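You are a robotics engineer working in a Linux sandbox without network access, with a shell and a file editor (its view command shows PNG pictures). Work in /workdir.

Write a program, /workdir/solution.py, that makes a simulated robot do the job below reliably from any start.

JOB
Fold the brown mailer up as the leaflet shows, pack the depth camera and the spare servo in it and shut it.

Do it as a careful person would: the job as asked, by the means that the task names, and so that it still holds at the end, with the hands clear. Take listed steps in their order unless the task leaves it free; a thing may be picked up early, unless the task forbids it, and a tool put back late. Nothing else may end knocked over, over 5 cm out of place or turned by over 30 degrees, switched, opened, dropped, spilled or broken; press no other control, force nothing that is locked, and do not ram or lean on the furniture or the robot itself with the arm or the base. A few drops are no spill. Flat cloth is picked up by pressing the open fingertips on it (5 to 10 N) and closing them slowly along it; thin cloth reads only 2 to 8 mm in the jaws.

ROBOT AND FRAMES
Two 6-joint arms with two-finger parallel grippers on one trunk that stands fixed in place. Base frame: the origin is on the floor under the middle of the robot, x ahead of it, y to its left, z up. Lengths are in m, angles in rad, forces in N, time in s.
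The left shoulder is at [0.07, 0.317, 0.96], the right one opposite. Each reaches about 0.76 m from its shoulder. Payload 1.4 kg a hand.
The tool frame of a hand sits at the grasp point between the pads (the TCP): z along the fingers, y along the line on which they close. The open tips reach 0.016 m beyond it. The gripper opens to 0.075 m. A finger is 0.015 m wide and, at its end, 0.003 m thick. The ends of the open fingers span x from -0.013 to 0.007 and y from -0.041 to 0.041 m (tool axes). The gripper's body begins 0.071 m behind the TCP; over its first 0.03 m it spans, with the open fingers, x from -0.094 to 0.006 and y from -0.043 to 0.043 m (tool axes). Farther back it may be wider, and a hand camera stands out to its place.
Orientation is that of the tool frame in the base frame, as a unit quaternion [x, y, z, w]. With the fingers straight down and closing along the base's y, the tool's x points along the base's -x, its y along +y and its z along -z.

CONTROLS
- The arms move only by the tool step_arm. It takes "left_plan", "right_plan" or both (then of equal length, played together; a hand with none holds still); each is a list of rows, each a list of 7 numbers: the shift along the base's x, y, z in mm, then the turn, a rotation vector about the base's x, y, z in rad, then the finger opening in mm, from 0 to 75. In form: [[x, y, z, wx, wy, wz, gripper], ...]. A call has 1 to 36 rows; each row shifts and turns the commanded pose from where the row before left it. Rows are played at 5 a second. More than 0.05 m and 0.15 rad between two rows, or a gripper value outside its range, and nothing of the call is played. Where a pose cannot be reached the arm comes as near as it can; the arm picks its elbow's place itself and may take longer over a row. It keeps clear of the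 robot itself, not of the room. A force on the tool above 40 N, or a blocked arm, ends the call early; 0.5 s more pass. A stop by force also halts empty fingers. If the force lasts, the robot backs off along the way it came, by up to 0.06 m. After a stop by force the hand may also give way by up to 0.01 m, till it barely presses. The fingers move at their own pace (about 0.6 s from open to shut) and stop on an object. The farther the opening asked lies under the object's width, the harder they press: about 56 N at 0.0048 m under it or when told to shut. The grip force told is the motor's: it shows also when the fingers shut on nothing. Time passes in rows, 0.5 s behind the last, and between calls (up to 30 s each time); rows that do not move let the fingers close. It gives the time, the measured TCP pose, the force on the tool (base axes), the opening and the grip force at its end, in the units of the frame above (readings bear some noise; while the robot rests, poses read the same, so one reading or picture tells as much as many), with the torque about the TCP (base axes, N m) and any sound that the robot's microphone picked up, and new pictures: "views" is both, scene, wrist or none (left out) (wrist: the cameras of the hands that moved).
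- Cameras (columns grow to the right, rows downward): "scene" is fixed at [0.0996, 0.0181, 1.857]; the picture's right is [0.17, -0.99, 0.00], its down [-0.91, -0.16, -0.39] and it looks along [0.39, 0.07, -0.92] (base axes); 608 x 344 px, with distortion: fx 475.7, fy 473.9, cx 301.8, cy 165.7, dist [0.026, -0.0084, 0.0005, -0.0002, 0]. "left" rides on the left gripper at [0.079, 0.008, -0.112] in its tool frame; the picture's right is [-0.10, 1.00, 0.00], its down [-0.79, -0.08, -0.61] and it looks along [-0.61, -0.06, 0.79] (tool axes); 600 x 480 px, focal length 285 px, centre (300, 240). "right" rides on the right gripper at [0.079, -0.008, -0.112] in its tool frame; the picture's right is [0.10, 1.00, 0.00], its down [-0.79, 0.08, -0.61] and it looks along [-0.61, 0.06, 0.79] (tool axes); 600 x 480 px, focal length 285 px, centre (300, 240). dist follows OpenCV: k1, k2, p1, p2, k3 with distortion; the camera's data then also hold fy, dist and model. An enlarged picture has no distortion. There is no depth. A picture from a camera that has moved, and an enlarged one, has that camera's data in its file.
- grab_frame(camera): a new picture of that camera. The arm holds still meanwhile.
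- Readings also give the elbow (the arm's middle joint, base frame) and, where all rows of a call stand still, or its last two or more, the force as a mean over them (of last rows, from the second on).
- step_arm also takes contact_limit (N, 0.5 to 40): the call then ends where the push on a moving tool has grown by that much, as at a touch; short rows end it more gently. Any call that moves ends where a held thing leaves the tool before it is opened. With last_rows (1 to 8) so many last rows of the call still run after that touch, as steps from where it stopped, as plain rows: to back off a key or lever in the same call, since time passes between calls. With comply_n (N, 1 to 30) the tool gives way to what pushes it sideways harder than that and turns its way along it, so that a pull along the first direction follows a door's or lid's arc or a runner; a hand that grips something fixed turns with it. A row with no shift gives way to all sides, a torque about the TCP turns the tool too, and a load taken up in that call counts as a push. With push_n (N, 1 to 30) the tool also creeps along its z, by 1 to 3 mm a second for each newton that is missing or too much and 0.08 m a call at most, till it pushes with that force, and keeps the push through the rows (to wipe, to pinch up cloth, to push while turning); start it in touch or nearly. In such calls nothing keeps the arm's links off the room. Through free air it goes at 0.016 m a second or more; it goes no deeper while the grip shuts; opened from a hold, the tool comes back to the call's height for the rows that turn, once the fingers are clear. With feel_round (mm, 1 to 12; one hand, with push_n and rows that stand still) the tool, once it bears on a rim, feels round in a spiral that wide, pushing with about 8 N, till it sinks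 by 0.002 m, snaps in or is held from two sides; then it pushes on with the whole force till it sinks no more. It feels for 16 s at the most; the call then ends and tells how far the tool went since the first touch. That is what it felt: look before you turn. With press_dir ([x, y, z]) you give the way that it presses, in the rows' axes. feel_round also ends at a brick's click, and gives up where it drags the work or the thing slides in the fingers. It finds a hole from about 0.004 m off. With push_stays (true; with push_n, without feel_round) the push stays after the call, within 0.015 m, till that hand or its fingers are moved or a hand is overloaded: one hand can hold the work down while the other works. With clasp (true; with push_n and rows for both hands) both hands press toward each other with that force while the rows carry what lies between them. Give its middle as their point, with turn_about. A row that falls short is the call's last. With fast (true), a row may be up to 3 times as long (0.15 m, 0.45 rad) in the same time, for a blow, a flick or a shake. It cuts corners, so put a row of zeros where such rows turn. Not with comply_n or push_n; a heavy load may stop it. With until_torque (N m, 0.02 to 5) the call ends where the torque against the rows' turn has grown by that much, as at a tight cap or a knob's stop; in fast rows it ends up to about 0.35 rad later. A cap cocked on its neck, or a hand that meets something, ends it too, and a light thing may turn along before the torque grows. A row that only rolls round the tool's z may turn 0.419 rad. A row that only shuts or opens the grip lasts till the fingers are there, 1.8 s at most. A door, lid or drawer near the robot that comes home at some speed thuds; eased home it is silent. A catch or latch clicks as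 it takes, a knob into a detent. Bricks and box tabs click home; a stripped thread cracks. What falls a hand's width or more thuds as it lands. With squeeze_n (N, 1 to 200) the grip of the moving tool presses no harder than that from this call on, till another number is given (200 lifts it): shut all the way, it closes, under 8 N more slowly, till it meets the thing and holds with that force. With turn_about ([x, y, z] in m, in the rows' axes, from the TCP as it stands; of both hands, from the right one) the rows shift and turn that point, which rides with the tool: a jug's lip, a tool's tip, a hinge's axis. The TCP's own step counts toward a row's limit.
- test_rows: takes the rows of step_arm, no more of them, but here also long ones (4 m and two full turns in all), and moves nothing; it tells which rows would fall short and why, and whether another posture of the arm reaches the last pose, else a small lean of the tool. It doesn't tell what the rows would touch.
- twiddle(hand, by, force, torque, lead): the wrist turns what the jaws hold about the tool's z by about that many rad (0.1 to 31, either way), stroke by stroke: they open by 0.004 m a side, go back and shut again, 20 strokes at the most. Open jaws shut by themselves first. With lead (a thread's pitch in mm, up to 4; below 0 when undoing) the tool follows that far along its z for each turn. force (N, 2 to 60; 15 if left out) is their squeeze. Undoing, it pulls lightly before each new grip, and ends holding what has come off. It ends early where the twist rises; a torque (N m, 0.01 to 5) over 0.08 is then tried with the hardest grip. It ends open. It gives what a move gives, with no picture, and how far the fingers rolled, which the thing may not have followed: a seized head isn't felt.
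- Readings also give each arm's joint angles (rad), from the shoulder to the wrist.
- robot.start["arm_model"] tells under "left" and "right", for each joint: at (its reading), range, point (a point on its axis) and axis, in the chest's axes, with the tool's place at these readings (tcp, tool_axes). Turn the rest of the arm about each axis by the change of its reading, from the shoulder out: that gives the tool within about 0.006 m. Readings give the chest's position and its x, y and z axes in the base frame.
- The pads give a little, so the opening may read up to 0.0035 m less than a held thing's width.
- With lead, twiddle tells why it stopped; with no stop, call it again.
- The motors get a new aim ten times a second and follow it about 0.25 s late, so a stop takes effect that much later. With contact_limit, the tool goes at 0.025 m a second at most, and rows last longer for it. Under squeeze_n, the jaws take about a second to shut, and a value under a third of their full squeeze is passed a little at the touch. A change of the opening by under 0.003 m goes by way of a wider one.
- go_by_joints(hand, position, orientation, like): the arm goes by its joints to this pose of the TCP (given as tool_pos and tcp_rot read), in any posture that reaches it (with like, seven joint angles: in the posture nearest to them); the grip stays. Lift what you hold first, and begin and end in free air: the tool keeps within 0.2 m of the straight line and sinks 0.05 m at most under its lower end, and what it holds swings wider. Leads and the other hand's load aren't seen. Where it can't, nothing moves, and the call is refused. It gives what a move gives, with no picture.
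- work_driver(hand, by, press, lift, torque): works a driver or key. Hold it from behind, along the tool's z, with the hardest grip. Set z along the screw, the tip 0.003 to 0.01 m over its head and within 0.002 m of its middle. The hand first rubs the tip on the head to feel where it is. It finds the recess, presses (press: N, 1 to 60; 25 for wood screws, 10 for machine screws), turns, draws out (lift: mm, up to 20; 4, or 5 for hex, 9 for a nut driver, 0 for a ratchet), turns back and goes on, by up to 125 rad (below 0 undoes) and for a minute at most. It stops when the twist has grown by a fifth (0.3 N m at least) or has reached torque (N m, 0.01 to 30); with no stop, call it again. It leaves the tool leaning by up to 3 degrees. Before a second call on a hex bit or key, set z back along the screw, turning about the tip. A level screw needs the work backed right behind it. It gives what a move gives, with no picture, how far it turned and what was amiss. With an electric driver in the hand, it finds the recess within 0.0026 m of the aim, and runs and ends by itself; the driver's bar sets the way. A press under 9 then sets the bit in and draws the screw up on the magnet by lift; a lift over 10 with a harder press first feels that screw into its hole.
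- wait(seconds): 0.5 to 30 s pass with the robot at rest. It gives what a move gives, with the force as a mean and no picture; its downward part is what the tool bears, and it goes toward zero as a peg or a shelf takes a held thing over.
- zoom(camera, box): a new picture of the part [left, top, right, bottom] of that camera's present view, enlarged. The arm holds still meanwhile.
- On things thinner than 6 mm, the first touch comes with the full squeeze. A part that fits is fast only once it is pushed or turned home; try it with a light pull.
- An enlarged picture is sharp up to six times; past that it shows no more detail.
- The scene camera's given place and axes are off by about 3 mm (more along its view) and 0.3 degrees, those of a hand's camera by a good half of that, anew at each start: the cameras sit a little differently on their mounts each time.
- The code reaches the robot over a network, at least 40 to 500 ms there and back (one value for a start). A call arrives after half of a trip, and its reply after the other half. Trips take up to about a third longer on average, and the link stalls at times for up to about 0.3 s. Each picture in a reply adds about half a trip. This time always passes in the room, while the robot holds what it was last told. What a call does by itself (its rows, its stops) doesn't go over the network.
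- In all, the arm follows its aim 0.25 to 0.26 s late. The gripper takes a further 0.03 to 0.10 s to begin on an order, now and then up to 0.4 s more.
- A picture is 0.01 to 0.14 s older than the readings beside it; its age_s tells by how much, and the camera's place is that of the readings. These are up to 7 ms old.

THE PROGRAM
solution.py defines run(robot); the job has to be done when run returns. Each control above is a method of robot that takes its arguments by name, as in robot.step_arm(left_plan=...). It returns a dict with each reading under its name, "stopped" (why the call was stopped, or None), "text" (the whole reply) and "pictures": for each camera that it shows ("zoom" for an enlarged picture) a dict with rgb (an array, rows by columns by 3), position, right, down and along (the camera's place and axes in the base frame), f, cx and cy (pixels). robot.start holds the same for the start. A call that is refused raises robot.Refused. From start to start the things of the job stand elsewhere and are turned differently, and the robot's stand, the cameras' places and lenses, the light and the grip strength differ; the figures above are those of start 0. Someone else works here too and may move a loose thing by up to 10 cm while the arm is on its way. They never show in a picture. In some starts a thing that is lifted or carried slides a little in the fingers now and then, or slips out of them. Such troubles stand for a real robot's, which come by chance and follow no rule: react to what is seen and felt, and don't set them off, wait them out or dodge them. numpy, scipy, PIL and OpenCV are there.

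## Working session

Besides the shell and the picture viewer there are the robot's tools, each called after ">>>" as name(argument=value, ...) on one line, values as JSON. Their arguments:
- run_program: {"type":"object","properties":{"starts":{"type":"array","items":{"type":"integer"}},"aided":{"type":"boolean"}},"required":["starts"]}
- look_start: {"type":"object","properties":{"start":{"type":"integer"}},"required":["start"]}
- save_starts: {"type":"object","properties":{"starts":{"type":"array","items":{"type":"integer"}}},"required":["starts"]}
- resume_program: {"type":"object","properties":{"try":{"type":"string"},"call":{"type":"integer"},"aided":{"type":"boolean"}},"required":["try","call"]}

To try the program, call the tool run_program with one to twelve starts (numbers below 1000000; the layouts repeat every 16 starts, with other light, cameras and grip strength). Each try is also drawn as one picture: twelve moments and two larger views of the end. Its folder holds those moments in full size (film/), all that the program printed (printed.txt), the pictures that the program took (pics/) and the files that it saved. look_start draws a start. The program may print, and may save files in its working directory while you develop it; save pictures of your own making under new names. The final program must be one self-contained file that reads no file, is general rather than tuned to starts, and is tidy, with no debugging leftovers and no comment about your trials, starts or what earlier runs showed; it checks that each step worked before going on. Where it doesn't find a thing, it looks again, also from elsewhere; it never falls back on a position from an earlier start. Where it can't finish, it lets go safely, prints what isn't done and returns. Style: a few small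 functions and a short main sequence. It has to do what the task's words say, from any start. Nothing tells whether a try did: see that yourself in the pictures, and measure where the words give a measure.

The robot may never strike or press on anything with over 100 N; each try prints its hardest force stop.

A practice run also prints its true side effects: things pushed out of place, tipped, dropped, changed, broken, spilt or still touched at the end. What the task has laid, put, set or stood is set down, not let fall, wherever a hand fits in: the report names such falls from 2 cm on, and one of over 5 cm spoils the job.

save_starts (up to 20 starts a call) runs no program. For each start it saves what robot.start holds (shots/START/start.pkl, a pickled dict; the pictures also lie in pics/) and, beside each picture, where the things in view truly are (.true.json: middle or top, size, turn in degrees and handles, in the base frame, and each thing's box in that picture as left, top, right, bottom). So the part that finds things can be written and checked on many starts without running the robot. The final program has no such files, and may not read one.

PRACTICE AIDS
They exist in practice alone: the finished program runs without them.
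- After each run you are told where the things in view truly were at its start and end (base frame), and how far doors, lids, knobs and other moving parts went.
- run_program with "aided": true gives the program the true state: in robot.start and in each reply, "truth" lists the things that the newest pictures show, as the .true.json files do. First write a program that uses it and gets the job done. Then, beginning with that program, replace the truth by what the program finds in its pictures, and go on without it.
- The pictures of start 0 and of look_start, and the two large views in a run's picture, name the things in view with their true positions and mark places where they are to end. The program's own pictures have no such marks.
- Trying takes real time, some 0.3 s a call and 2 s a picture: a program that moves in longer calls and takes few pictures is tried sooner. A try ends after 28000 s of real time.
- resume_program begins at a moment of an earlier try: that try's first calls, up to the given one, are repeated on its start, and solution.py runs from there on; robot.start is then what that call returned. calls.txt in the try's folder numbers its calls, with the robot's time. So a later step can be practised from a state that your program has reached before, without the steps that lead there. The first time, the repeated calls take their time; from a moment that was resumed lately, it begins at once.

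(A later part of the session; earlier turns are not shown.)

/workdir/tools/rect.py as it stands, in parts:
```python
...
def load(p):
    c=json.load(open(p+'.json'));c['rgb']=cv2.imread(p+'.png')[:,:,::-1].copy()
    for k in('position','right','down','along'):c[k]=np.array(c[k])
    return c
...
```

```bash
cd /workdir && cat src/e1.py && cat tools/calib.py && cat tools/calib2.py && cat tools/top.py && cat tools/mont.py && ls runs v
```

```text
def main(b):
    B=tbox(b.r);rng=np.random.default_rng(1)
    b.rec.append(b.r)
    K={h:Kin(b.r,h) for h in b.cmd};D=axes(-Z,-X)
    b.move(left=pose([250,480,960],D),right=pose([250,-480,960],D),grip=0)
    sc=b.robot.start['pictures']['scene'];u=proj(sc,apply(B,[[x,y,0] for x in(-215,215) for y in(-115,270)]))
    b.zoom('scene',[*np.maximum(u.min(0),0),*np.minimum(u.max(0),[608,344])])
    for i in range(14):
        T={}
        for h,sg in(('left',1),('right',-1)):
            while True:
                p=np.array([B[0,3]+rng.uniform(-70,90),B[1,3]+sg*rng.uniform(110,170),rng.uniform(800,900)])
                az=np.radians(-sg*rng.uniform(20,110));t=rng.uniform(0,50)
                z=np.array([np.cos(az)*sd(t),np.sin(az)*sd(t),-cd(t)])
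                T[h]=pose(p,axes(z,[-np.cos(az),-np.sin(az),0]))@turn(Z,rng.uniform(-100,100))
                q,e=K[h].ik(T[h])
                if e<1e-3 and (q>K[h].rng[:,0]+0.15).all() and (q<K[h].rng[:,1]-0.15).all() and q[2]>0.9 and apply(T[h],[-44,0,-200])[0]>220:break
        b.move(**T,hold=4,views='wrist')
exec(open('src/base.py').read());exec(open('src/bot0.py').read())
import sys
from scipy.ndimage import map_coordinates,gaussian_filter1d
HALF=[(0,-101),(6,-103),(10.5,-111.8),(80,-111.8),(80,-110),(102,-108.5),(126.5,-94),(126.5,-58.5),(122.5,-54.5),(122.5,-52.7),(144,-52.7),(144,-48.6),(209,-45.3),(209,45.3),(144,48.6),(144,52.7),(122.5,52.7),(122.5,54.5),(126.5,58.5),(126.5,94),(102,108.5),(80,110),(80,116),(87,119),(97,125),(107.5,135),(116,145.5),(123.3,157),(123.3,186.5),(72.5,204.5),(72.5,212),(67.2,212),(67.2,244),(66,251.5),(61.3,258.7),(54,264),(45,266)]
O=np.array(HALF+[(-x,y) for x,y in HALF[:0:-1]])
P=[];N=[]
for a,b in zip(O,np.roll(O,-1,0)):
    L=np.linalg.norm(b-a)
    if L<11:continue
    for t in np.linspace(2.5,L-2.5,int(L/4)):P.append([*(a+(b-a)*t/L),3]);d=(b-a)/L;N.append([d[1],-d[0],0])
P=np.array(P);N=np.array(N)
def camT(c): return pose(c['position']*1000,axes(c['along'],c['right']))
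def pj(c,T,P):
    d=apply(inv(T),P);return d[:,:2]/np.maximum(d[:,2:],1)*c['f']+[c['cx']-0.5,c['cy']-0.5]
def fitcam(c,B,show=None):
    im=cv2.GaussianBlur(c['rgb'].astype('f4'),(0,0),0.7);T0=camT(c);x=np.zeros(6)
    W=apply(B,P);WN=apply(B,P+N)
    mk=lambda x:T0@pose(x[:3],rmat(x[3:]/200))
    for R in(40,25,15,8,5,5):
        u=pj(c,mk(x),W);t=pj(c,mk(x),apply(B,P+np.cross(Z,N)))-u;n=np.c_[t[:,1],-t[:,0]];n/=np.linalg.norm(n,axis=1)[:,None]+1e-9
        n*=np.sign(((pj(c,mk(x),WN)-u)*n).sum(1))[:,None]
        s=np.arange(-R-8,R+8.1,0.5);q=(u[:,None]+n[:,None]*s[:,None]).astype('f4')
        v=cv2.remap(im,q[...,0],q[...,1],cv2.INTER_LINEAR,borderValue=0)
        ch=(v[...,0]-v[...,2])/(v[...,0]+v[...,2]+20)
        g=-np.gradient(v[...,0],axis=1)
        ok=(np.roll(ch,5,1)>0.08)&(np.roll(ch,-14,1)<-0.08);ok[:,:16]=0;ok[:,-16:]=0
        sc=g*ok;k=sc.argmax(1);good=sc.max(1)>3
        i=np.arange(len(k));k=np.clip(k,1,len(s)-2);a_,b_,c_=g[i,k-1],g[i,k],g[i,k+1]
        d=s[k]+0.5*np.clip(0.5*(a_-c_)/np.minimum(a_-2*b_+c_,-1e-6),-1,1)
        e=u+n*d[:,None]
        if good.sum()<20:return None
        f=lambda x:np.r_[((pj(c,mk(x),W[good])-e[good])*n[good]).sum(1),x*0.02]
        r=least_squares(f,x,loss='cauchy',f_scale=R/8);x=r.x
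    cov=inv(r.jac.T@r.jac)
    if show is not None:
        o=c['rgb'].copy()
        for p,g_ in zip(pj(c,mk(x),W),good):
            if abs(p).max()<2000:cv2.circle(o,tuple(np.round(p).astype(int)),1,(0,255,0) if g_ else (255,0,0),-1)
        show.append(o)
    return mk(x),good.sum(),np.median(abs(r.fun[:-6])),np.sqrt(np.diag(cov)).max()
if __name__=='__main__':
  out={}
  for run in sys.argv[1:]:
    rec=pickle.load(open(run+'/rec.pkl','rb'));B=tbox(rec[0]);sh=[]
    for h in('left','right'):
        print(run,h)
        for r in rec[1:]:
            if h not in r['pictures']:continue
            c=r['pictures'][h];f=fitcam(c,B,sh)
            if f is None:continue
            T=pose(np.array(r[h+'_tool_pos'])*1000,Rot.from_quat(r[h+'_tcp_rot']).as_matrix())
            Tt=f[0]@inv(camT(c))@T;E=inv(T)@Tt
            out.setdefault((run,h),[]).append((np.array(r[h+'_joint angles'])[J],T,Tt,f[1:],r[h+'_wrist_force'],r[h+'_moment']))
            if run==sys.argv[1]:print(np.array(r[h+'_joint angles'])[J],'dp',Tt[:3,3]-T[:3,3],'rot tool',np.degrees(rvec(E)),'base',T[:3,:3]@np.degrees(rvec(E)),f[1],np.round(f[2:],2))
  pickle.dump(out,open('calib.pkl','wb'))
  cv2.imwrite('v/a.png',np.vstack([np.hstack(sh[0:3]),np.hstack(sh[15:18])])[:,:,::-1])
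exec(open('src/base.py').read());exec(open('src/bot0.py').read())
D=pickle.load(open('calib.pkl','rb'))
np.set_printoptions(precision=2)
def grav(k,q):
    T,Jm,P,A=k.jac(q)
    C=[(1,(P[1]+P[2])/2,1.3),(2,(P[2]+P[3])/2,0.9),(3,P[4],0.45),(4,P[5],0.35),(5,apply(T,[-44,0,-90]),0.6)]
    return np.array([sum(m*9.81e-3*np.cross(c-P[i],-Z)@A[i] for j,c,m in C if j>=i) for i in range(6)])
sk=lambda v:np.cross(np.eye(3),v)
for name,use in(('q+cam',[0,1]),('q+cam+base',[0,1,2]),('q+cam+base+sag',[0,1,2,3]),('+gain',[0,1,2,3,4])):
  print(name)
  for (run,h),L in D.items():
    st0=pickle.load(open('shots/%s/start.pkl'%run.split('start')[1],'rb'));k=Kin(st0,h)
    As=[];bs=[];fe=[]
    for q,T,Tt,info,F,M in L:
        if info[2]>1.3 or info[1]>0.3:continue
        C,Jm,_,_=k.jac(q);R=T[:3,:3];S=np.diag([1,1,1,100,100,100]);fe.append(np.linalg.norm(C[:3,3]-T[:3,3]))
        blocks=[Jm/57.3,np.block([[R,0*R],[0*R,R/57.3]]),np.block([[np.eye(3),-sk(T[:3,3]-k.pt[0])/57.3],[0*R,np.eye(3)/57.3]]),Jm*grav(k,q)/57.3,Jm*(q-[0.3,0.5,1.8,0.5,1.4,0])/57.3]
        As.append(S@np.hstack([blocks[u] for u in use]));bs.append(S@np.r_[Tt[:3,3]-T[:3,3],rvec(Tt@inv(T))])
    pri=np.concatenate([[np.full(6,3.),[3,3,3,.3,.3,.3],[10,10,10,1,1,1],np.full(6,0.5),np.full(6,1.)][u] for u in use])
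    A=np.vstack(As);b=np.concatenate(bs);x=np.linalg.solve(A.T@A+np.diag((0.4/pri)**2),A.T@b)
    res=(A@x-b).reshape(-1,6)
    print(run[-7:],h[0],len(As),'rms',np.sqrt((res**2).mean(0)),*(['fk',np.max(fe).round(2)] if len(use)==2 else []),*( [x.round(1)] if len(use)<5 else []))
import sys,pickle,numpy as np,cv2
def top(s):
    d=pickle.load(open(f'shots/{s}/start.pkl','rb'));c=d['pictures']['scene']
    S=0.36
    xs=np.arange(1000,0,-1/S);ys=np.arange(650,-650,-1/S);Y,X=np.meshgrid(ys,xs)
    D=np.stack([X,Y,X*0+741],-1)-c['position']*1000;z=D@c['along'];u=D@c['right']/z;v=D@c['down']/z
    k=c.get('dist',[0]*5);r2=u*u+v*v;g=1+k[0]*r2+k[1]*r2*r2
    im=cv2.remap(c['rgb'],(u*g*c['f']+c['cx']).astype('f4'),(v*g*c.get('fy',c['f'])+c['cy']).astype('f4'),cv2.INTER_LINEAR)
    px=lambda x,y:(int((650-y)*S),int((1000-x)*S))
    for x in range(100,1000,100):cv2.line(im,px(x,30),px(x,-30),(255,255,0));cv2.putText(im,str(x),px(x,640),0,0.35,(255,255,0));cv2.line(im,px(x,650),px(x,500),(255,255,0))
    for y in(300,-300):cv2.circle(im,px(60,y),int(490*S),(255,0,0))
    cv2.putText(im,str(s),(200,350),0,0.6,(0,255,0));print(s,c['rgb'].shape,c['f'],k,c.get('model'),[(d['pictures'][h]['f'],d['pictures'][h].get('dist')) for h in('left','right')])
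    return im
I=[top(s) for s in sys.argv[1:]]
cv2.imwrite('v/a.png',np.vstack([np.hstack(I[i:i+4]) for i in range(0,len(I),4)])[:,:,::-1])
#!/usr/bin/env python3
import sys
from PIL import Image, ImageDraw
def mont(files,out,cols=2,scale=1.0):
    ims=[Image.open(f).convert('RGB') for f in files]
    ims=[i.resize((int(i.width*scale),int(i.height*scale)),Image.LANCZOS) for i in ims]
    w=max(i.width for i in ims);h=max(i.height for i in ims)
    rows=(len(ims)+cols-1)//cols
    M=Image.new('RGB',(w*cols,h*rows))
    for k,i in enumerate(ims):
        ImageDraw.Draw(i).text((3,3),'/'.join(files[k].split('/')[-3::2]),fill=(255,0,0))
        M.paste(i,((k%cols)*w,(k//cols)*h))
    M.save(out)
if __name__=='__main__':
    mont(sys.argv[4:],sys.argv[1],int(sys.argv[2]),float(sys.argv[3]))
runs:
002_start0
003_start1
004_start1
005_start1
006_start1
007_start1
008_start1
010_start11
011_start11
012_start11
013_start1
013_start11
013_start13
013_start5

v:
a.png
b.png
rect_raw.png
```

View /workdir/start0/pics/000_scene.png

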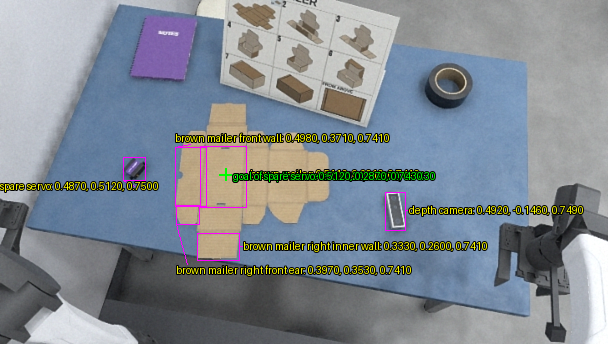

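```bash
cd /workdir && ls runs/002_start0 runs/002_start0/pics runs/012_start11 runs/012_start11/pics | head -80; cat runs/012_start11/log.txt | cut -c1-200 | head -60; python3 -c "
import pickle
d=pickle.load(open('shots/11/start.pkl','rb'));print(d['arm_model']['left']);print(d.keys())"; cat shots/11/pics/*scene*.true.json | head -c 3000
```

```text
runs/002_start0:
calls.txt
film
film.png
pics
printed.txt
solution.py

runs/002_start0/pics:
000_left.json
000_left.png
000_right.json
000_right.png
000_scene.json
000_scene.png
001_zoom.json
001_zoom.png
002_zoom.json
002_zoom.png
003_zoom.json
003_zoom.png
004_zoom.json
004_zoom.png
005_zoom.json
005_zoom.png
006_zoom.json
006_zoom.png
007_zoom.json
007_zoom.png
008_zoom.json
008_zoom.png
009_zoom.json
009_zoom.png
011_zoom.json
011_zoom.png
012_zoom.json
012_zoom.png
013_zoom.json
013_zoom.png
014_zoom.json
014_zoom.png
015_zoom.json
015_zoom.png
016_zoom.json
016_zoom.png
017_zoom.json
017_zoom.png

runs/012_start11:
calls.txt
film
film.png
log.txt
pics
printed.txt
rec.pkl
solution.py

runs/012_start11/pics:
000_left.json
000_left.png
000_right.json
000_right.png
000_scene.json
000_scene.png
018_scene.json
018_scene.png
027_scene.json
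027_scene.png
040_scene.json
040_scene.png
054_scene.json
054_scene.png
070_scene.json
070_scene.png
3 press tip [-21.4  13.9   5.9] F [-3.6 -3.7 11.2] g 70.0 0.0  ([0.416, -0.017, 0.741], -96.0, 0)
4 drag tip [-13.1 -20.3   9.3] F [-1.5  5.7  9.9] g 69.7 0.1  ([0.398, -0.022, 0.741], -95.0, 0)
5 up tip [-23.1 -45.3  26.4] F [ 1.   0.6 -3.5] g 70.0 0.1  ([0.391, -0.02, 0.742], -95.0, 0)
7 press tip [-20.4  13.1   3.2] F [-3.6 -2.6 25.2] g 69.8 0.1  ([0.391, -0.02, 0.741], -95.0, 0)
9 under tip [  51.4 -110.8  -24.7] F [ 0.4 -6.8 -5.1] g 0.0 37.5 F=3 ([0.394, -0.021, 0.741], -93.0, 0)
10 a10.0 tip [  51.2 -108.5   -5.1] F [-1.5 -2.9 -7.5] g 0.0 38.0 F=15 ([0.394, -0.022, 0.741], -93.0, 0)
11 a20.0 tip [  51.3 -106.4    2.1] F [-0.1 -4.7 -6.9] g 0.0 38.2 F=20 ([0.394, -0.022, 0.741], -93.0, 0)
12 a30.0 tip [  51.3 -103.1    9. ] F [ 1.  -5.4 -6.5] g 0.0 38.0 F=28 ([0.394, -0.022, 0.741], -93.0, 0)
14 rel15 tip [  51.9 -106.8    1.3] F [ 0.1 -5.2  2.6] g 0.0 38.6 F=21 ([0.394, -0.022, 0.741], -93.0, 0)
15 rel0 tip [  52.3 -109.6  -11.2] F [ 1.6 -6.3  5. ] g 0.0 38.4 F=9 ([0.394, -0.022, 0.741], -93.0, 0)
16 rel-15 tip [  53.2 -109.3  -21.2] F [  2.6 -10.3   8. ] g 0.0 37.8  ([0.395, -0.022, 0.741], -93.0, 0)
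16 wait tip [  53.2 -108.9  -21.4] F [ 2.1 -9.6  6.6] g 0.0 37.9  ([0.395, -0.022, 0.741], -93.0, 0)
17 a10.0 tip [  52.1 -106.6   -5.1] F [ 1.1 -4.4 -5.6] g 0.0 37.9 F=14 ([0.395, -0.022, 0.741], -93.0, 0)
18 a35.0 tip [ 51.9 -99.3  13. ] F [ 1.3 -3.5 -6.8] g 0.0 37.5 F=32 ([0.395, -0.022, 0.741], -93.0, 0)
19 a60.0 tip [ 51.8 -86.7  27.2] F [-0.  -3.4 -5.8] g 0.0 37.4 F=49 ([0.395, -0.022, 0.741], -93.0, 0)
21 rel45 tip [ 51.1 -91.8  23.5] F [ 1.3 -1.   2.1] g 0.0 38.0 F=45 ([0.395, -0.022, 0.741], -93.0, 0)
22 rel30 tip [ 52.7 -99.   13.3] F [ 1.1 -2.1  3.7] g 0.0 37.5 F=33 ([0.395, -0.022, 0.741], -93.0, 0)
23 rel15 tip [  53.  -104.5    2.5] F [ 1.1 -4.8  5.4] g 0.0 37.7 F=22 ([0.395, -0.022, 0.741], -93.0, 0)
24 rel0 tip [  53.1 -107.9  -10.2] F [-0.4 -6.3  4.5] g 0.0 37.8 F=10 ([0.395, -0.022, 0.741], -92.0, 0)
25 rel-15 tip [  53.4 -108.1  -22. ] F [  3.1 -11.4   8.9] g 0.0 38.2  ([0.395, -0.022, 0.741], -92.0, 0)
25 wait tip [  53.5 -107.7  -22.2] F [ 2.5 -8.8  7.2] g 0.0 37.9  ([0.396, -0.022, 0.741], -92.0, 0)
26 a20.0 tip [  52.4 -102.1    3.8] F [ 1.2 -4.6 -4.2] g 0.0 38.1 F=24 ([0.396, -0.022, 0.741], -92.0, 0)
27 a55.0 tip [ 51.6 -88.1  24.7] F [ 0.5 -4.7 -5.9] g 0.0 37.3 F=46 ([0.396, -0.022, 0.741], -92.0, 0)
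28 a90.0 tip [ 50.8 -62.1  38.5] F [ 5.5 -7.   4.4] g 0.0 38.1 F=74 ([0.396, -0.022, 0.741], -92.0, 0)
30 rel75 tip [ 50.7 -73.   34.8] F [-3.7  1.2 -3.6] g 0.0 37.7 F=64 ([0.396, -0.022, 0.741], -92.0, 0)
31 rel60 tip [ 49.8 -81.2  31.3] F [-1.3 -0.2  0.7] g 0.0 38.6 F=56 ([0.396, -0.022, 0.741], -92.0, 0)
32 rel45 tip [ 49.9 -88.5  25.4] F [ 0.4 -0.5  3.6] g 0.0 37.8 F=48 ([0.396, -0.022, 0.741], -92.0, 0)
33 rel30 tip [ 48.9 -94.3  16.3] F [ 1.3 -0.8  3.2] g 0.0 37.9 F=39 ([0.396, -0.022, 0.741], -92.0, 0)
34 rel15 tip [ 46.9 -96.2   6.4] F [ 0.5 -0.9  3.5] g 0.0 38.3 F=37 ([0.396, -0.022, 0.741], -92.0, 0)
35 rel0 tip [ 47.6 -95.9  -5. ] F [ 0.3 -1.1  4. ] g 0.0 37.8 F=36 ([0.396, -0.022, 0.741], -92.0, 0)
35 wait tip [ 47.5 -95.8  -5.1] F [ 0.6 -1.3  2.3] g 0.0 37.9 F=36 ([0.396, -0.022, 0.741], -92.0, 0)
36 a40.0 tip [ 45.  -87.9  22.3] F [-0.2 -1.7 -4. ] g 0.0 38.4 F=46 ([0.396, -0.022, 0.741], -92.0, 0)
37 a80.0 tip [ 45.7 -67.3  38.4] F [ 0.5 -5.3 -0.8] g 0.0 38.3 F=69 ([0.396, -0.022, 0.741], -92.0, 0)
38 a120.0 tip [ 48.2 -51.3  31.6] F [  3.1 -10.1   3.6] g 0.0 38.7 F=86 ([0.396, -0.022, 0.741], -92.0, 0)
40 rel105 tip [ 48.4 -55.1  35.2] F [-3.3  1.4 -4.3] g 0.0 38.4 F=81 ([0.396, -0.022, 0.741], -92.0, 0)
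41 rel90 tip [ 48.2 -61.9  37.5] F [-3.4  1.5 -4.1] g 0.0 38.1 F=75 ([0.396, -0.022, 0.741], -92.0, 0)
42 rel75 tip [ 48.1 -71.5  36.2] F [-2.4  2.4 -3.6] g 0.0 37.7 F=66 ([0.396, -0.022, 0.741], -92.0, 0)
43 rel60 tip [ 47.7 -77.8  33.4] F [-1.9  0.6  0.3] g 0.0 38.6 F=60 ([0.396, -0.023, 0.741], -92.0, 0)
44 rel45 tip [ 47.4 -85.9  27.2] F [1.1 0.2 3.3] g 0.0 38.0 F=51 ([0.396, -0.023, 0.741], -92.0, 0)
45 rel30 tip [ 46.  -91.   18.6] F [-0.2  0.6  3.8] g 0.0 38.4 F=45 ([0.396, -0.023, 0.741], -92.0, 0)
46 rel15 tip [ 45.4 -93.5   8.3] F [0.7 1.3 2.3] g 0.0 38.3 F=43 ([0.396, -0.023, 0.741], -92.0, 0)
47 rel0 tip [ 48.4 -92.7   1.7] F [  4.7 -14.2  32.7] g 0.0 37.9 F=43 ([0.396, -0.023, 0.741], -92.0, 0)
47 wait tip [ 48.4 -92.7   1.8] F [  4.4 -15.5  32.3] g 0.0 37.6 F=43 ([0.396, -0.023, 0.741], -92.0, 0)
48 a46.666666666666664 tip [ 45.1 -83.9  27.5] F [-1.4 -1.5 -4.6] g 0.0 37.9 F=51 ([0.396, -0.023, 0.741], -92.0, 0)
49 a93.33333333333333 tip [ 45.5 -59.2  40.5] F [ 2.4 -6.1  2.3] g 0.0 38.1 F=77 ([0.396, -0.023, 0.741], -92.0, 0)
STOP None
50 ['right hand out of reach, approached as far as the arm can: row 8 (row 8: the arm would meet the other arm; short by 0.004 m and 0.0 rad)']
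50 a140.0 tip [ 48.4 -44.2  30.8] F [ 2.  -9.2  5.3] g 0.0 37.1 F=102 ([0.396, -0.023, 0.741], -92.0, 0)
STOP None
52 ['right hand out of reach, approached as far as the arm can: row 1 (row 1: the arm would meet the other arm; short by 0.004 m and 0.017 rad)']
52 rel125 tip [ 48.4 -44.   30.8] F [ 1.5 -9.2  6.2] g 0.0 37.9 F=102 ([0.396, -0.023, 0.741], -92.0, 0)
53 rel110 tip [ 48.2 -45.7  34.5] F [-3.7 -0.3 -2.9] g 0.0 37.6 F=98 ([0.396, -0.023, 0.741], -92.0, 0)
54 rel95 tip [ 47.2 -48.5  40.6] F [-2.9  0.2 -3.4] g 0.0 37.9 F=93 ([0.396, -0.023, 0.741], -92.0, 0)
55 rel80 tip [ 47.1 -56.2  41.5] F [-2.8  1.  -3.8] g 0.0 37.3 F=82 ([0.396, -0.023, 0.741], -92.0, 0)
56 rel65 tip [ 45.9 -62.7  39.5] F [-2.3  2.1 -2.1] g 0.0 38.2 F=73 ([0.396, -0.023, 0.741], -92.0, 0)
57 rel50 tip [ 43.8 -69.3  36.5] F [0.9 0.1 2.4] g 0.0 38.1 F=68 ([0.396, -0.023, 0.741], -92.0, 0)
58 rel35 tip [ 42.4 -74.6  28.4] F [ 1.1 -0.4  3.2] g 0.0 38.2 F=62 ([0.396, -0.023, 0.741], -92.0, 0)
59 rel20 tip [ 42.7 -78.7  18.2] F [ 1.2 -0.1  3.2] g 0.0 37.9 F=57 ([0.396, -0.023, 0.741], -92.0, 0)
60 rel5 tip [ 42.7 -79.7   7.5] F [ 1.7 -0.2  2.4] g 0.0 38.0 F=54 ([0.396, -0.023, 0.741], -92.0, 0)
STOP stopped in row 3 (right hand): the force on the tool passed its limit at 44 N (the readings are from after the stop); the commanded pose is now the measured one
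{'at': [0.58591, 0.35238, 0.0, 1.51861, 1.26135, 1.56277, 0.57526], 'range': [[-2.58309, 3.01942], [-1.53589, 2.05949], [0.0, 0.0], [0.03491, 3.05433], [-1.53589, 1.53589], [0.03491, 3.10669], [-2.05949, 2.05949]], 'point': [[0.06, 0.3, -0.0409], [0.0766, 0.2889, 0.0], [0.0766, 0.2889, 0.0], [0.1525, 0.2385, 0.2478], [0.3623, 0.0993, 0.2327], [0.3958, 0.0771, 0.159], [0.363, 0.0985, 0.1234]], 'axis': [[0.0, 0.0, -1.0], [0.553, 0.8332, 0.0], [0.0, 0.0, 0.0], [0.553, 0.8332, 0.0], [0.553, 0.8332, 0.0], [0.8332, -0.553, 0.0093], [-0.0033, 0.0118, 0.9999]], 'slides': [False, False, False, False, False, False, False], 'tcp': [0.3195, 0.0975, -0.0078], 'tool_axes': [[-0.9999, 0.0108, -0.0034], [0.0108, 0.9999, -0.0118], [0.0033, -0.0118, -0.9999]]}
dict_keys(['stopped', 'text', 'time', 'left_tool_pos', 'left_tcp_rot', 'left_wrist_force', 'left_moment', 'left_opening', 'left_finger_force', 'left_joint angles', 'left_elbow', 'right_tool_pos', 'right_tcp_rot', 'right_wrist_force', 'right_moment', 'right_opening', 'right_finger_force', 'right_joint angles', 'right_elbow', 'chest position', 'chest axes', 'pictures', 'arm_model'])
{"time_s": 0.0, "things": [{"name": "brown mailer", "centre": [0.416, -0.017, 0.741], "size": [0.166, 0.103, 0.003], "yaw": -96.0, "tilt": 0, "foot_top_z": [0.74, 0.743], "box": [258, 147, 320, 201]}, {"name": "depth camera", "centre": [0.358, -0.314, 0.749], "size": [0.09, 0.032, 0.018], "yaw": -64.0, "tilt": 0, "foot_top_z": [0.74, 0.758], "box": [293, 256, 344, 299]}, {"name": "brown mailer inside", "top": [0.42, -0.017, 0.743], "size": [0.122, 0.076], "yaw": -96.0}, {"name": "spare servo", "centre": [0.383, 0.296, 0.75], "size": [0.054, 0.041, 0.02], "yaw": 124.0, "tilt": 0, "foot_top_z": [0.74, 0.76]}, {"name": "brown mailer left front ear", "centre":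 [0.347, 0.094, 0.741], "handles": [[0.353, 0.11, 0.741]], "moves": "turns", "axis": [0.99, -0.11, 0.0], "pivot": [0.343, 0.072, 0.741], "now": -0.0, "shut_open": [90.0, 0.0], "box": [233, 145, 257, 160]}, {"name": "brown mailer left outer wall", "centre": [0.429, 0.097, 0.741], "moves": "turns", "axis": [0.99, -0.11, 0.0], "pivot": [0.425, 0.066, 0.741], "now": -0.0, "shut_open": [90.0, 0.0], "box": [252, 134, 298, 155]}, {"name": "brown mailer front wall", "centre": [0.335, -0.008, 0.741], "moves": "turns", "axis": [0.11, 0.99, 0.0], "pivot": [0.365, -0.011, 0.741], "now": 0.0, "shut_open": [90.0, 0.0], "box": [233, 156, 274, 206]}, {"name": "brown mailer left wall top", "centre": [0.432, 0.13, 0.741], "moves": "turns", "axis": [0.99, -0.11, 0.0], "pivot": [0.432, 0.127, 0.741], "now": -0.0, "shut_open": [90.0, 0.0], "box": [253, 133, 291, 141]}, {"name": "brown mailer left inner wall", "centre": [0.436, 0.163, 0.741], "handles": [[0.438, 0.185, 0.741]], "moves": "turns", "axis": [0.99, -0.11, 0.0], "pivot": [0.433, 0.133, 0.741], "now": -0.0, "shut_open": [90.0, 0.0], "box": [250, 121, 290, 139]}, {"name": "brown mailer right front ear", "centre": [0.325, -0.11, 0.741], "handles": [[0.327, -0.127, 0.741]], "moves": "turns", "axis": [-0.99, 0.11, 0.0], "pivot": [0.326, -0.087, 0.741], "now": -0.0, "shut_open": [90.0, 0.0], "box": [247, 200, 278, 220]}, {"name": "brown mailer left back ear", "centre": [0.508, 0.076, 0.741], "handles": [[0.506, 0.094, 0.741]], "moves": "turns", "axis": [0.99, -0.11, 0.0], "pivot": [0.507, 0.054, 0.741], "now": 0.0, "shut_open": [90.0, 0.0], "box": [295, 135, 321, 148]}, {"name": "brown mailer right outer wall", "centre": [0.404, -0.13, 0.741], "moves": "turns", "axis": [-0.99, 0.11, 0.0], "pivot": [0.407, -0.1, 0.741], "now": -0.0, "shut_open":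 [90.0, 0.0], "box": [274, 191, 330, 221]}, {"name": "brown mailer right wall top", "centre": [0.4, -0.164, 0.741], "moves": "turns", "axis": [-0.99, 0.11, 0.0], "pivot": [0.401, -0.16, 0.741], "now": -0.0, "shut_open": [90.0, 0.0], "box": [283, 211, 329, 222]}, {"name": "brown mailer back wall", "centre": [0.498, -0.026, 0.741], "moves": "turns", "axis": [-0.11, -0.99, 0.0], "pivot": [0.468, -0.022, 0.741], "now": -0.0, "shut_open": [90.0, 0.0], "box": [299, 144, 346, 191]}, {"name": "brown mailer right inner wall", "cent
```

```bash
cd /workdir && python3 tools/mont.py v/a.png 3 1 runs/002_start0/pics/00[1-9]_zoom.png
```

```text
(no output)
```

View /workdir/v/a.png

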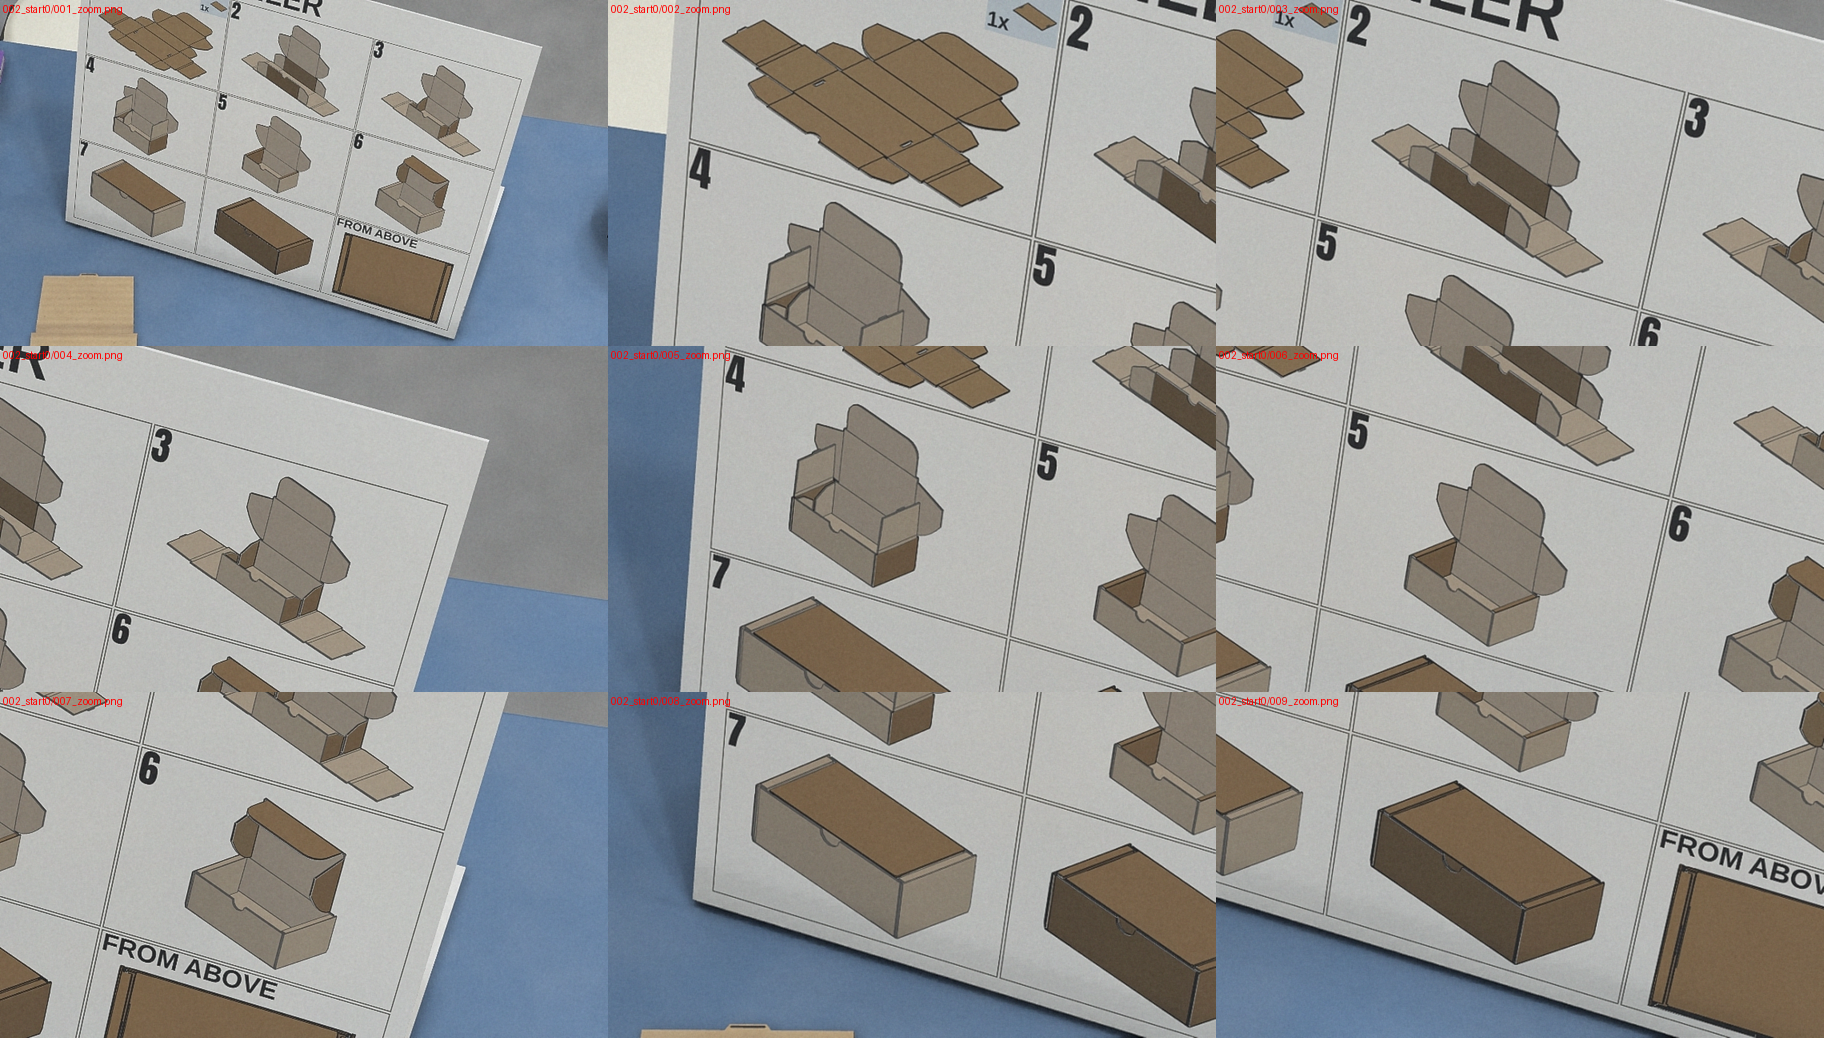

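```bash
cd /workdir && mkdir -p old && cp src/* old/ && sed -i 's#src/base.py#old/base.py#; s#src/bot0.py#old/bot0.py#' tools/calib.py tools/calib2.py && rm src/* && python3 tools/calib2.py | sed -n 19,27p | cut -c1-250; python3 - <<'E'
import pickle
r=pickle.load(open('runs/013_start11/rec.pkl','rb'))
print(r[3]['text']); print({k:(v if k!='rgb' else v.shape) for k,v in r[3]['pictures']['left'].items()});print({k:(v if k!='rgb' else v.shape) for k,v in r[2]['pictures']['zoom'].items()});print({k:(v if k!='rgb' else v.shape) for k,v in r[0]['pictures']['scene'].items()})
E
head -5 runs/012_start11/calls.txt | cut -c1-200; python3 tools/calib2.py | sed -n 2,3p | cut -c1-250
```

```text
q+cam+base+sag
start11 l 14 rms [0.39 0.48 0.44 0.15 0.18 0.21] [ 0.  -1.   0.6  2.6  1.5  1.8 -2.2  0.2 -2.   0.1 -0.  -0.  16.2 -6.6 -1.4  0.1 -0.8 -0.   0.   0.1  0.2  0.5  0.5  0. ]
start11 r 13 rms [0.48 0.7  0.53 0.17 0.18 0.23] [ 0.9  0.  -0.8  2.5  1.6 -0.2 -3.8  0.6  2.3  0.2  0.2 -0.  10.6  0.7 -4.3 -0.2 -0.5  0.1  0.   0.   0.2  0.1  0.4  0. ]
_start1 l 14 rms [0.35 0.58 0.44 0.18 0.17 0.27] [-0.1 -0.7  0.4 -0.  -1.4  2.4  0.9  0.2  1.6  0.   0.2 -0.   6.   2.1  1.   0.1 -0.2  0.   0.   0.1  0.1  0.3  0.3 -0. ]
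_start1 r 8 rms [0.43 0.45 0.2  0.2  0.17 0.19] [ 0.1  0.1 -0.5  1.1  1.6 -0.4 -1.2 -0.3  1.1  0.  -0.  -0.   5.4  2.8 -0.4 -0.2 -0.3  0.1  0.  -0.   0.2  0.3 -0.   0. ]
start13 l 14 rms [0.33 0.49 0.42 0.18 0.16 0.23] [ 0.3 -1.3  0.5  0.9  1.3  0.7  3.3  1.  -2.7 -0.2 -0.1 -0.   7.4 -4.4 -0.7  0.2 -0.  -0.   0.   0.1  0.1  0.4  0.4  0. ]
start13 r 14 rms [0.67 0.63 0.4  0.15 0.2  0.2 ] [  0.2   0.5  -0.8  -2.4  -1.   -1.6   1.1  -0.4  -0.7  -0.   -0.   -0.  -10.   -0.6  -0.8  -0.2  -0.7  -0.1   0.   -0.    0.1   0.2   0.4   0. ]
_start5 l 14 rms [0.36 0.46 0.26 0.21 0.16 0.27] [ 0.6 -1.3  0.7  0.5  1.1 -1.9 -0.9  1.1  1.2  0.   0.   0.   7.3 -2.  -1.3  0.3 -0.2 -0.1  0.   0.1  0.   0.3  0.4  0. ]
_start5 r 11 rms [0.59 0.35 0.37 0.25 0.19 0.21] [ 0.1 -0.9  0.4  0.6  1.6 -0.8  1.1 -0.4  2.7 -0.2  0.  -0.   2.   5.9 -1.2 -0.2 -0.5 -0.1  0.   0.1  0.1  0.4  0.1  0. ]
time: 7.0
left_tool_pos: [0.4285, 0.1512, 0.817]
left_tcp_rot: [0.697, 0.705, -0.111, 0.068]
left_wrist_force: [-6.3, 1.5, 0.5]
left_mean force: [-5.0, 1.15, 0.65]
left_moment: [0.06, -0.04, 0.05]
left_opening: 0.0
left_finger_force: 42.9
left_joint angles: [0.377, 0.639, 0.0, 1.621, 0.843, 1.312, -1.178]
left_elbow: [0.2249, 0.2351, 1.1719]
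right_tool_pos: [0.4752, -0.1507, 0.8551]
right_tcp_rot: [-0.127, 0.94, 0.084, 0.305]
right_wrist_force: [-4.9, -1.3, 0.8]
right_mean force: [-4.65, -1.56, 0.55]
right_moment: [-0.05, 0.07, 0.04]
right_opening: 0.0
right_finger_force: 43.3
right_joint angles: [0.319, 0.377, 0.0, 1.984, 0.136, 1.522, 0.068]
right_elbow: [0.171, -0.2629, 1.2049]
left joints allow a turn about the tool's z of: [0.698, -3.316]
right joints allow a turn about the tool's z of: [1.92, -2.094]
chest position: [0.0002, 0.0001, 0.9601]
chest axes: [[1.0, 0.0, 0.0], [0.0, 1.0, 0.0], [0.0, 0.0, 1.0]]
{'position': array([0.4408, 0.2563, 0.9039]), 'right': array([ 0.9951, -0.0918, -0.0373]), 'down': array([-0.0263, -0.6076,  0.7938]), 'along': array([-0.0955, -0.789 , -0.6069]), 'f': 284.6, 'cx': 300.0, 'cy': 240.0, 'age_s': 0.039, 'rgb': (480, 600, 3)}
{'position': array([ 0.146 , -0.7382,  1.3881]), 'right': array([ 0.9206, -0.3906,  0.    ]), 'down': array([-0.2448, -0.577 , -0.7792]), 'along': array([ 0.3043,  0.7173, -0.6268]), 'f': 1029.1, 'cx': 234.8, 'cy': 130.3, 'age_s': 0.028, 'rgb': (346, 608, 3)}
{'position': array([ 0.146 , -0.7382,  1.3881]), 'right': array([ 0.9206, -0.3906,  0.    ]), 'down': array([-0.2448, -0.577 , -0.7792]), 'along': array([ 0.3043,  0.7173, -0.6268]), 'f': 433.0, 'cx': 301.8, 'cy': 165.7, 'fy': 431.3, 'dist': array([ 0.026 , -0.0084,  0.0005, -0.0002,  0.    ]), 'model': 'radial', 'age_s': 0.02, 'rgb': (344, 608, 3)}
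1 3.0 s step_arm
2 5.0 s step_arm
3 6.6 s step_arm
4 10.8 s step_arm
5 12.6 s step_arm
start11 l 14 rms [1.97 1.92 1.75 0.56 0.7  0.36] fk 0.86 [-0.   1.6 -2.7  3.7  1.8  1.8 -0.7 -0.6  0.3  0.3  0.6 -0. ]
start11 r 13 rms [1.52 1.23 1.85 0.5  0.59 0.35] fk 0.92 [ 0.6  1.1 -1.6  2.3  1.8 -0.5 -3.5  1.1  5.3  0.1  0.6 -0. ]
```

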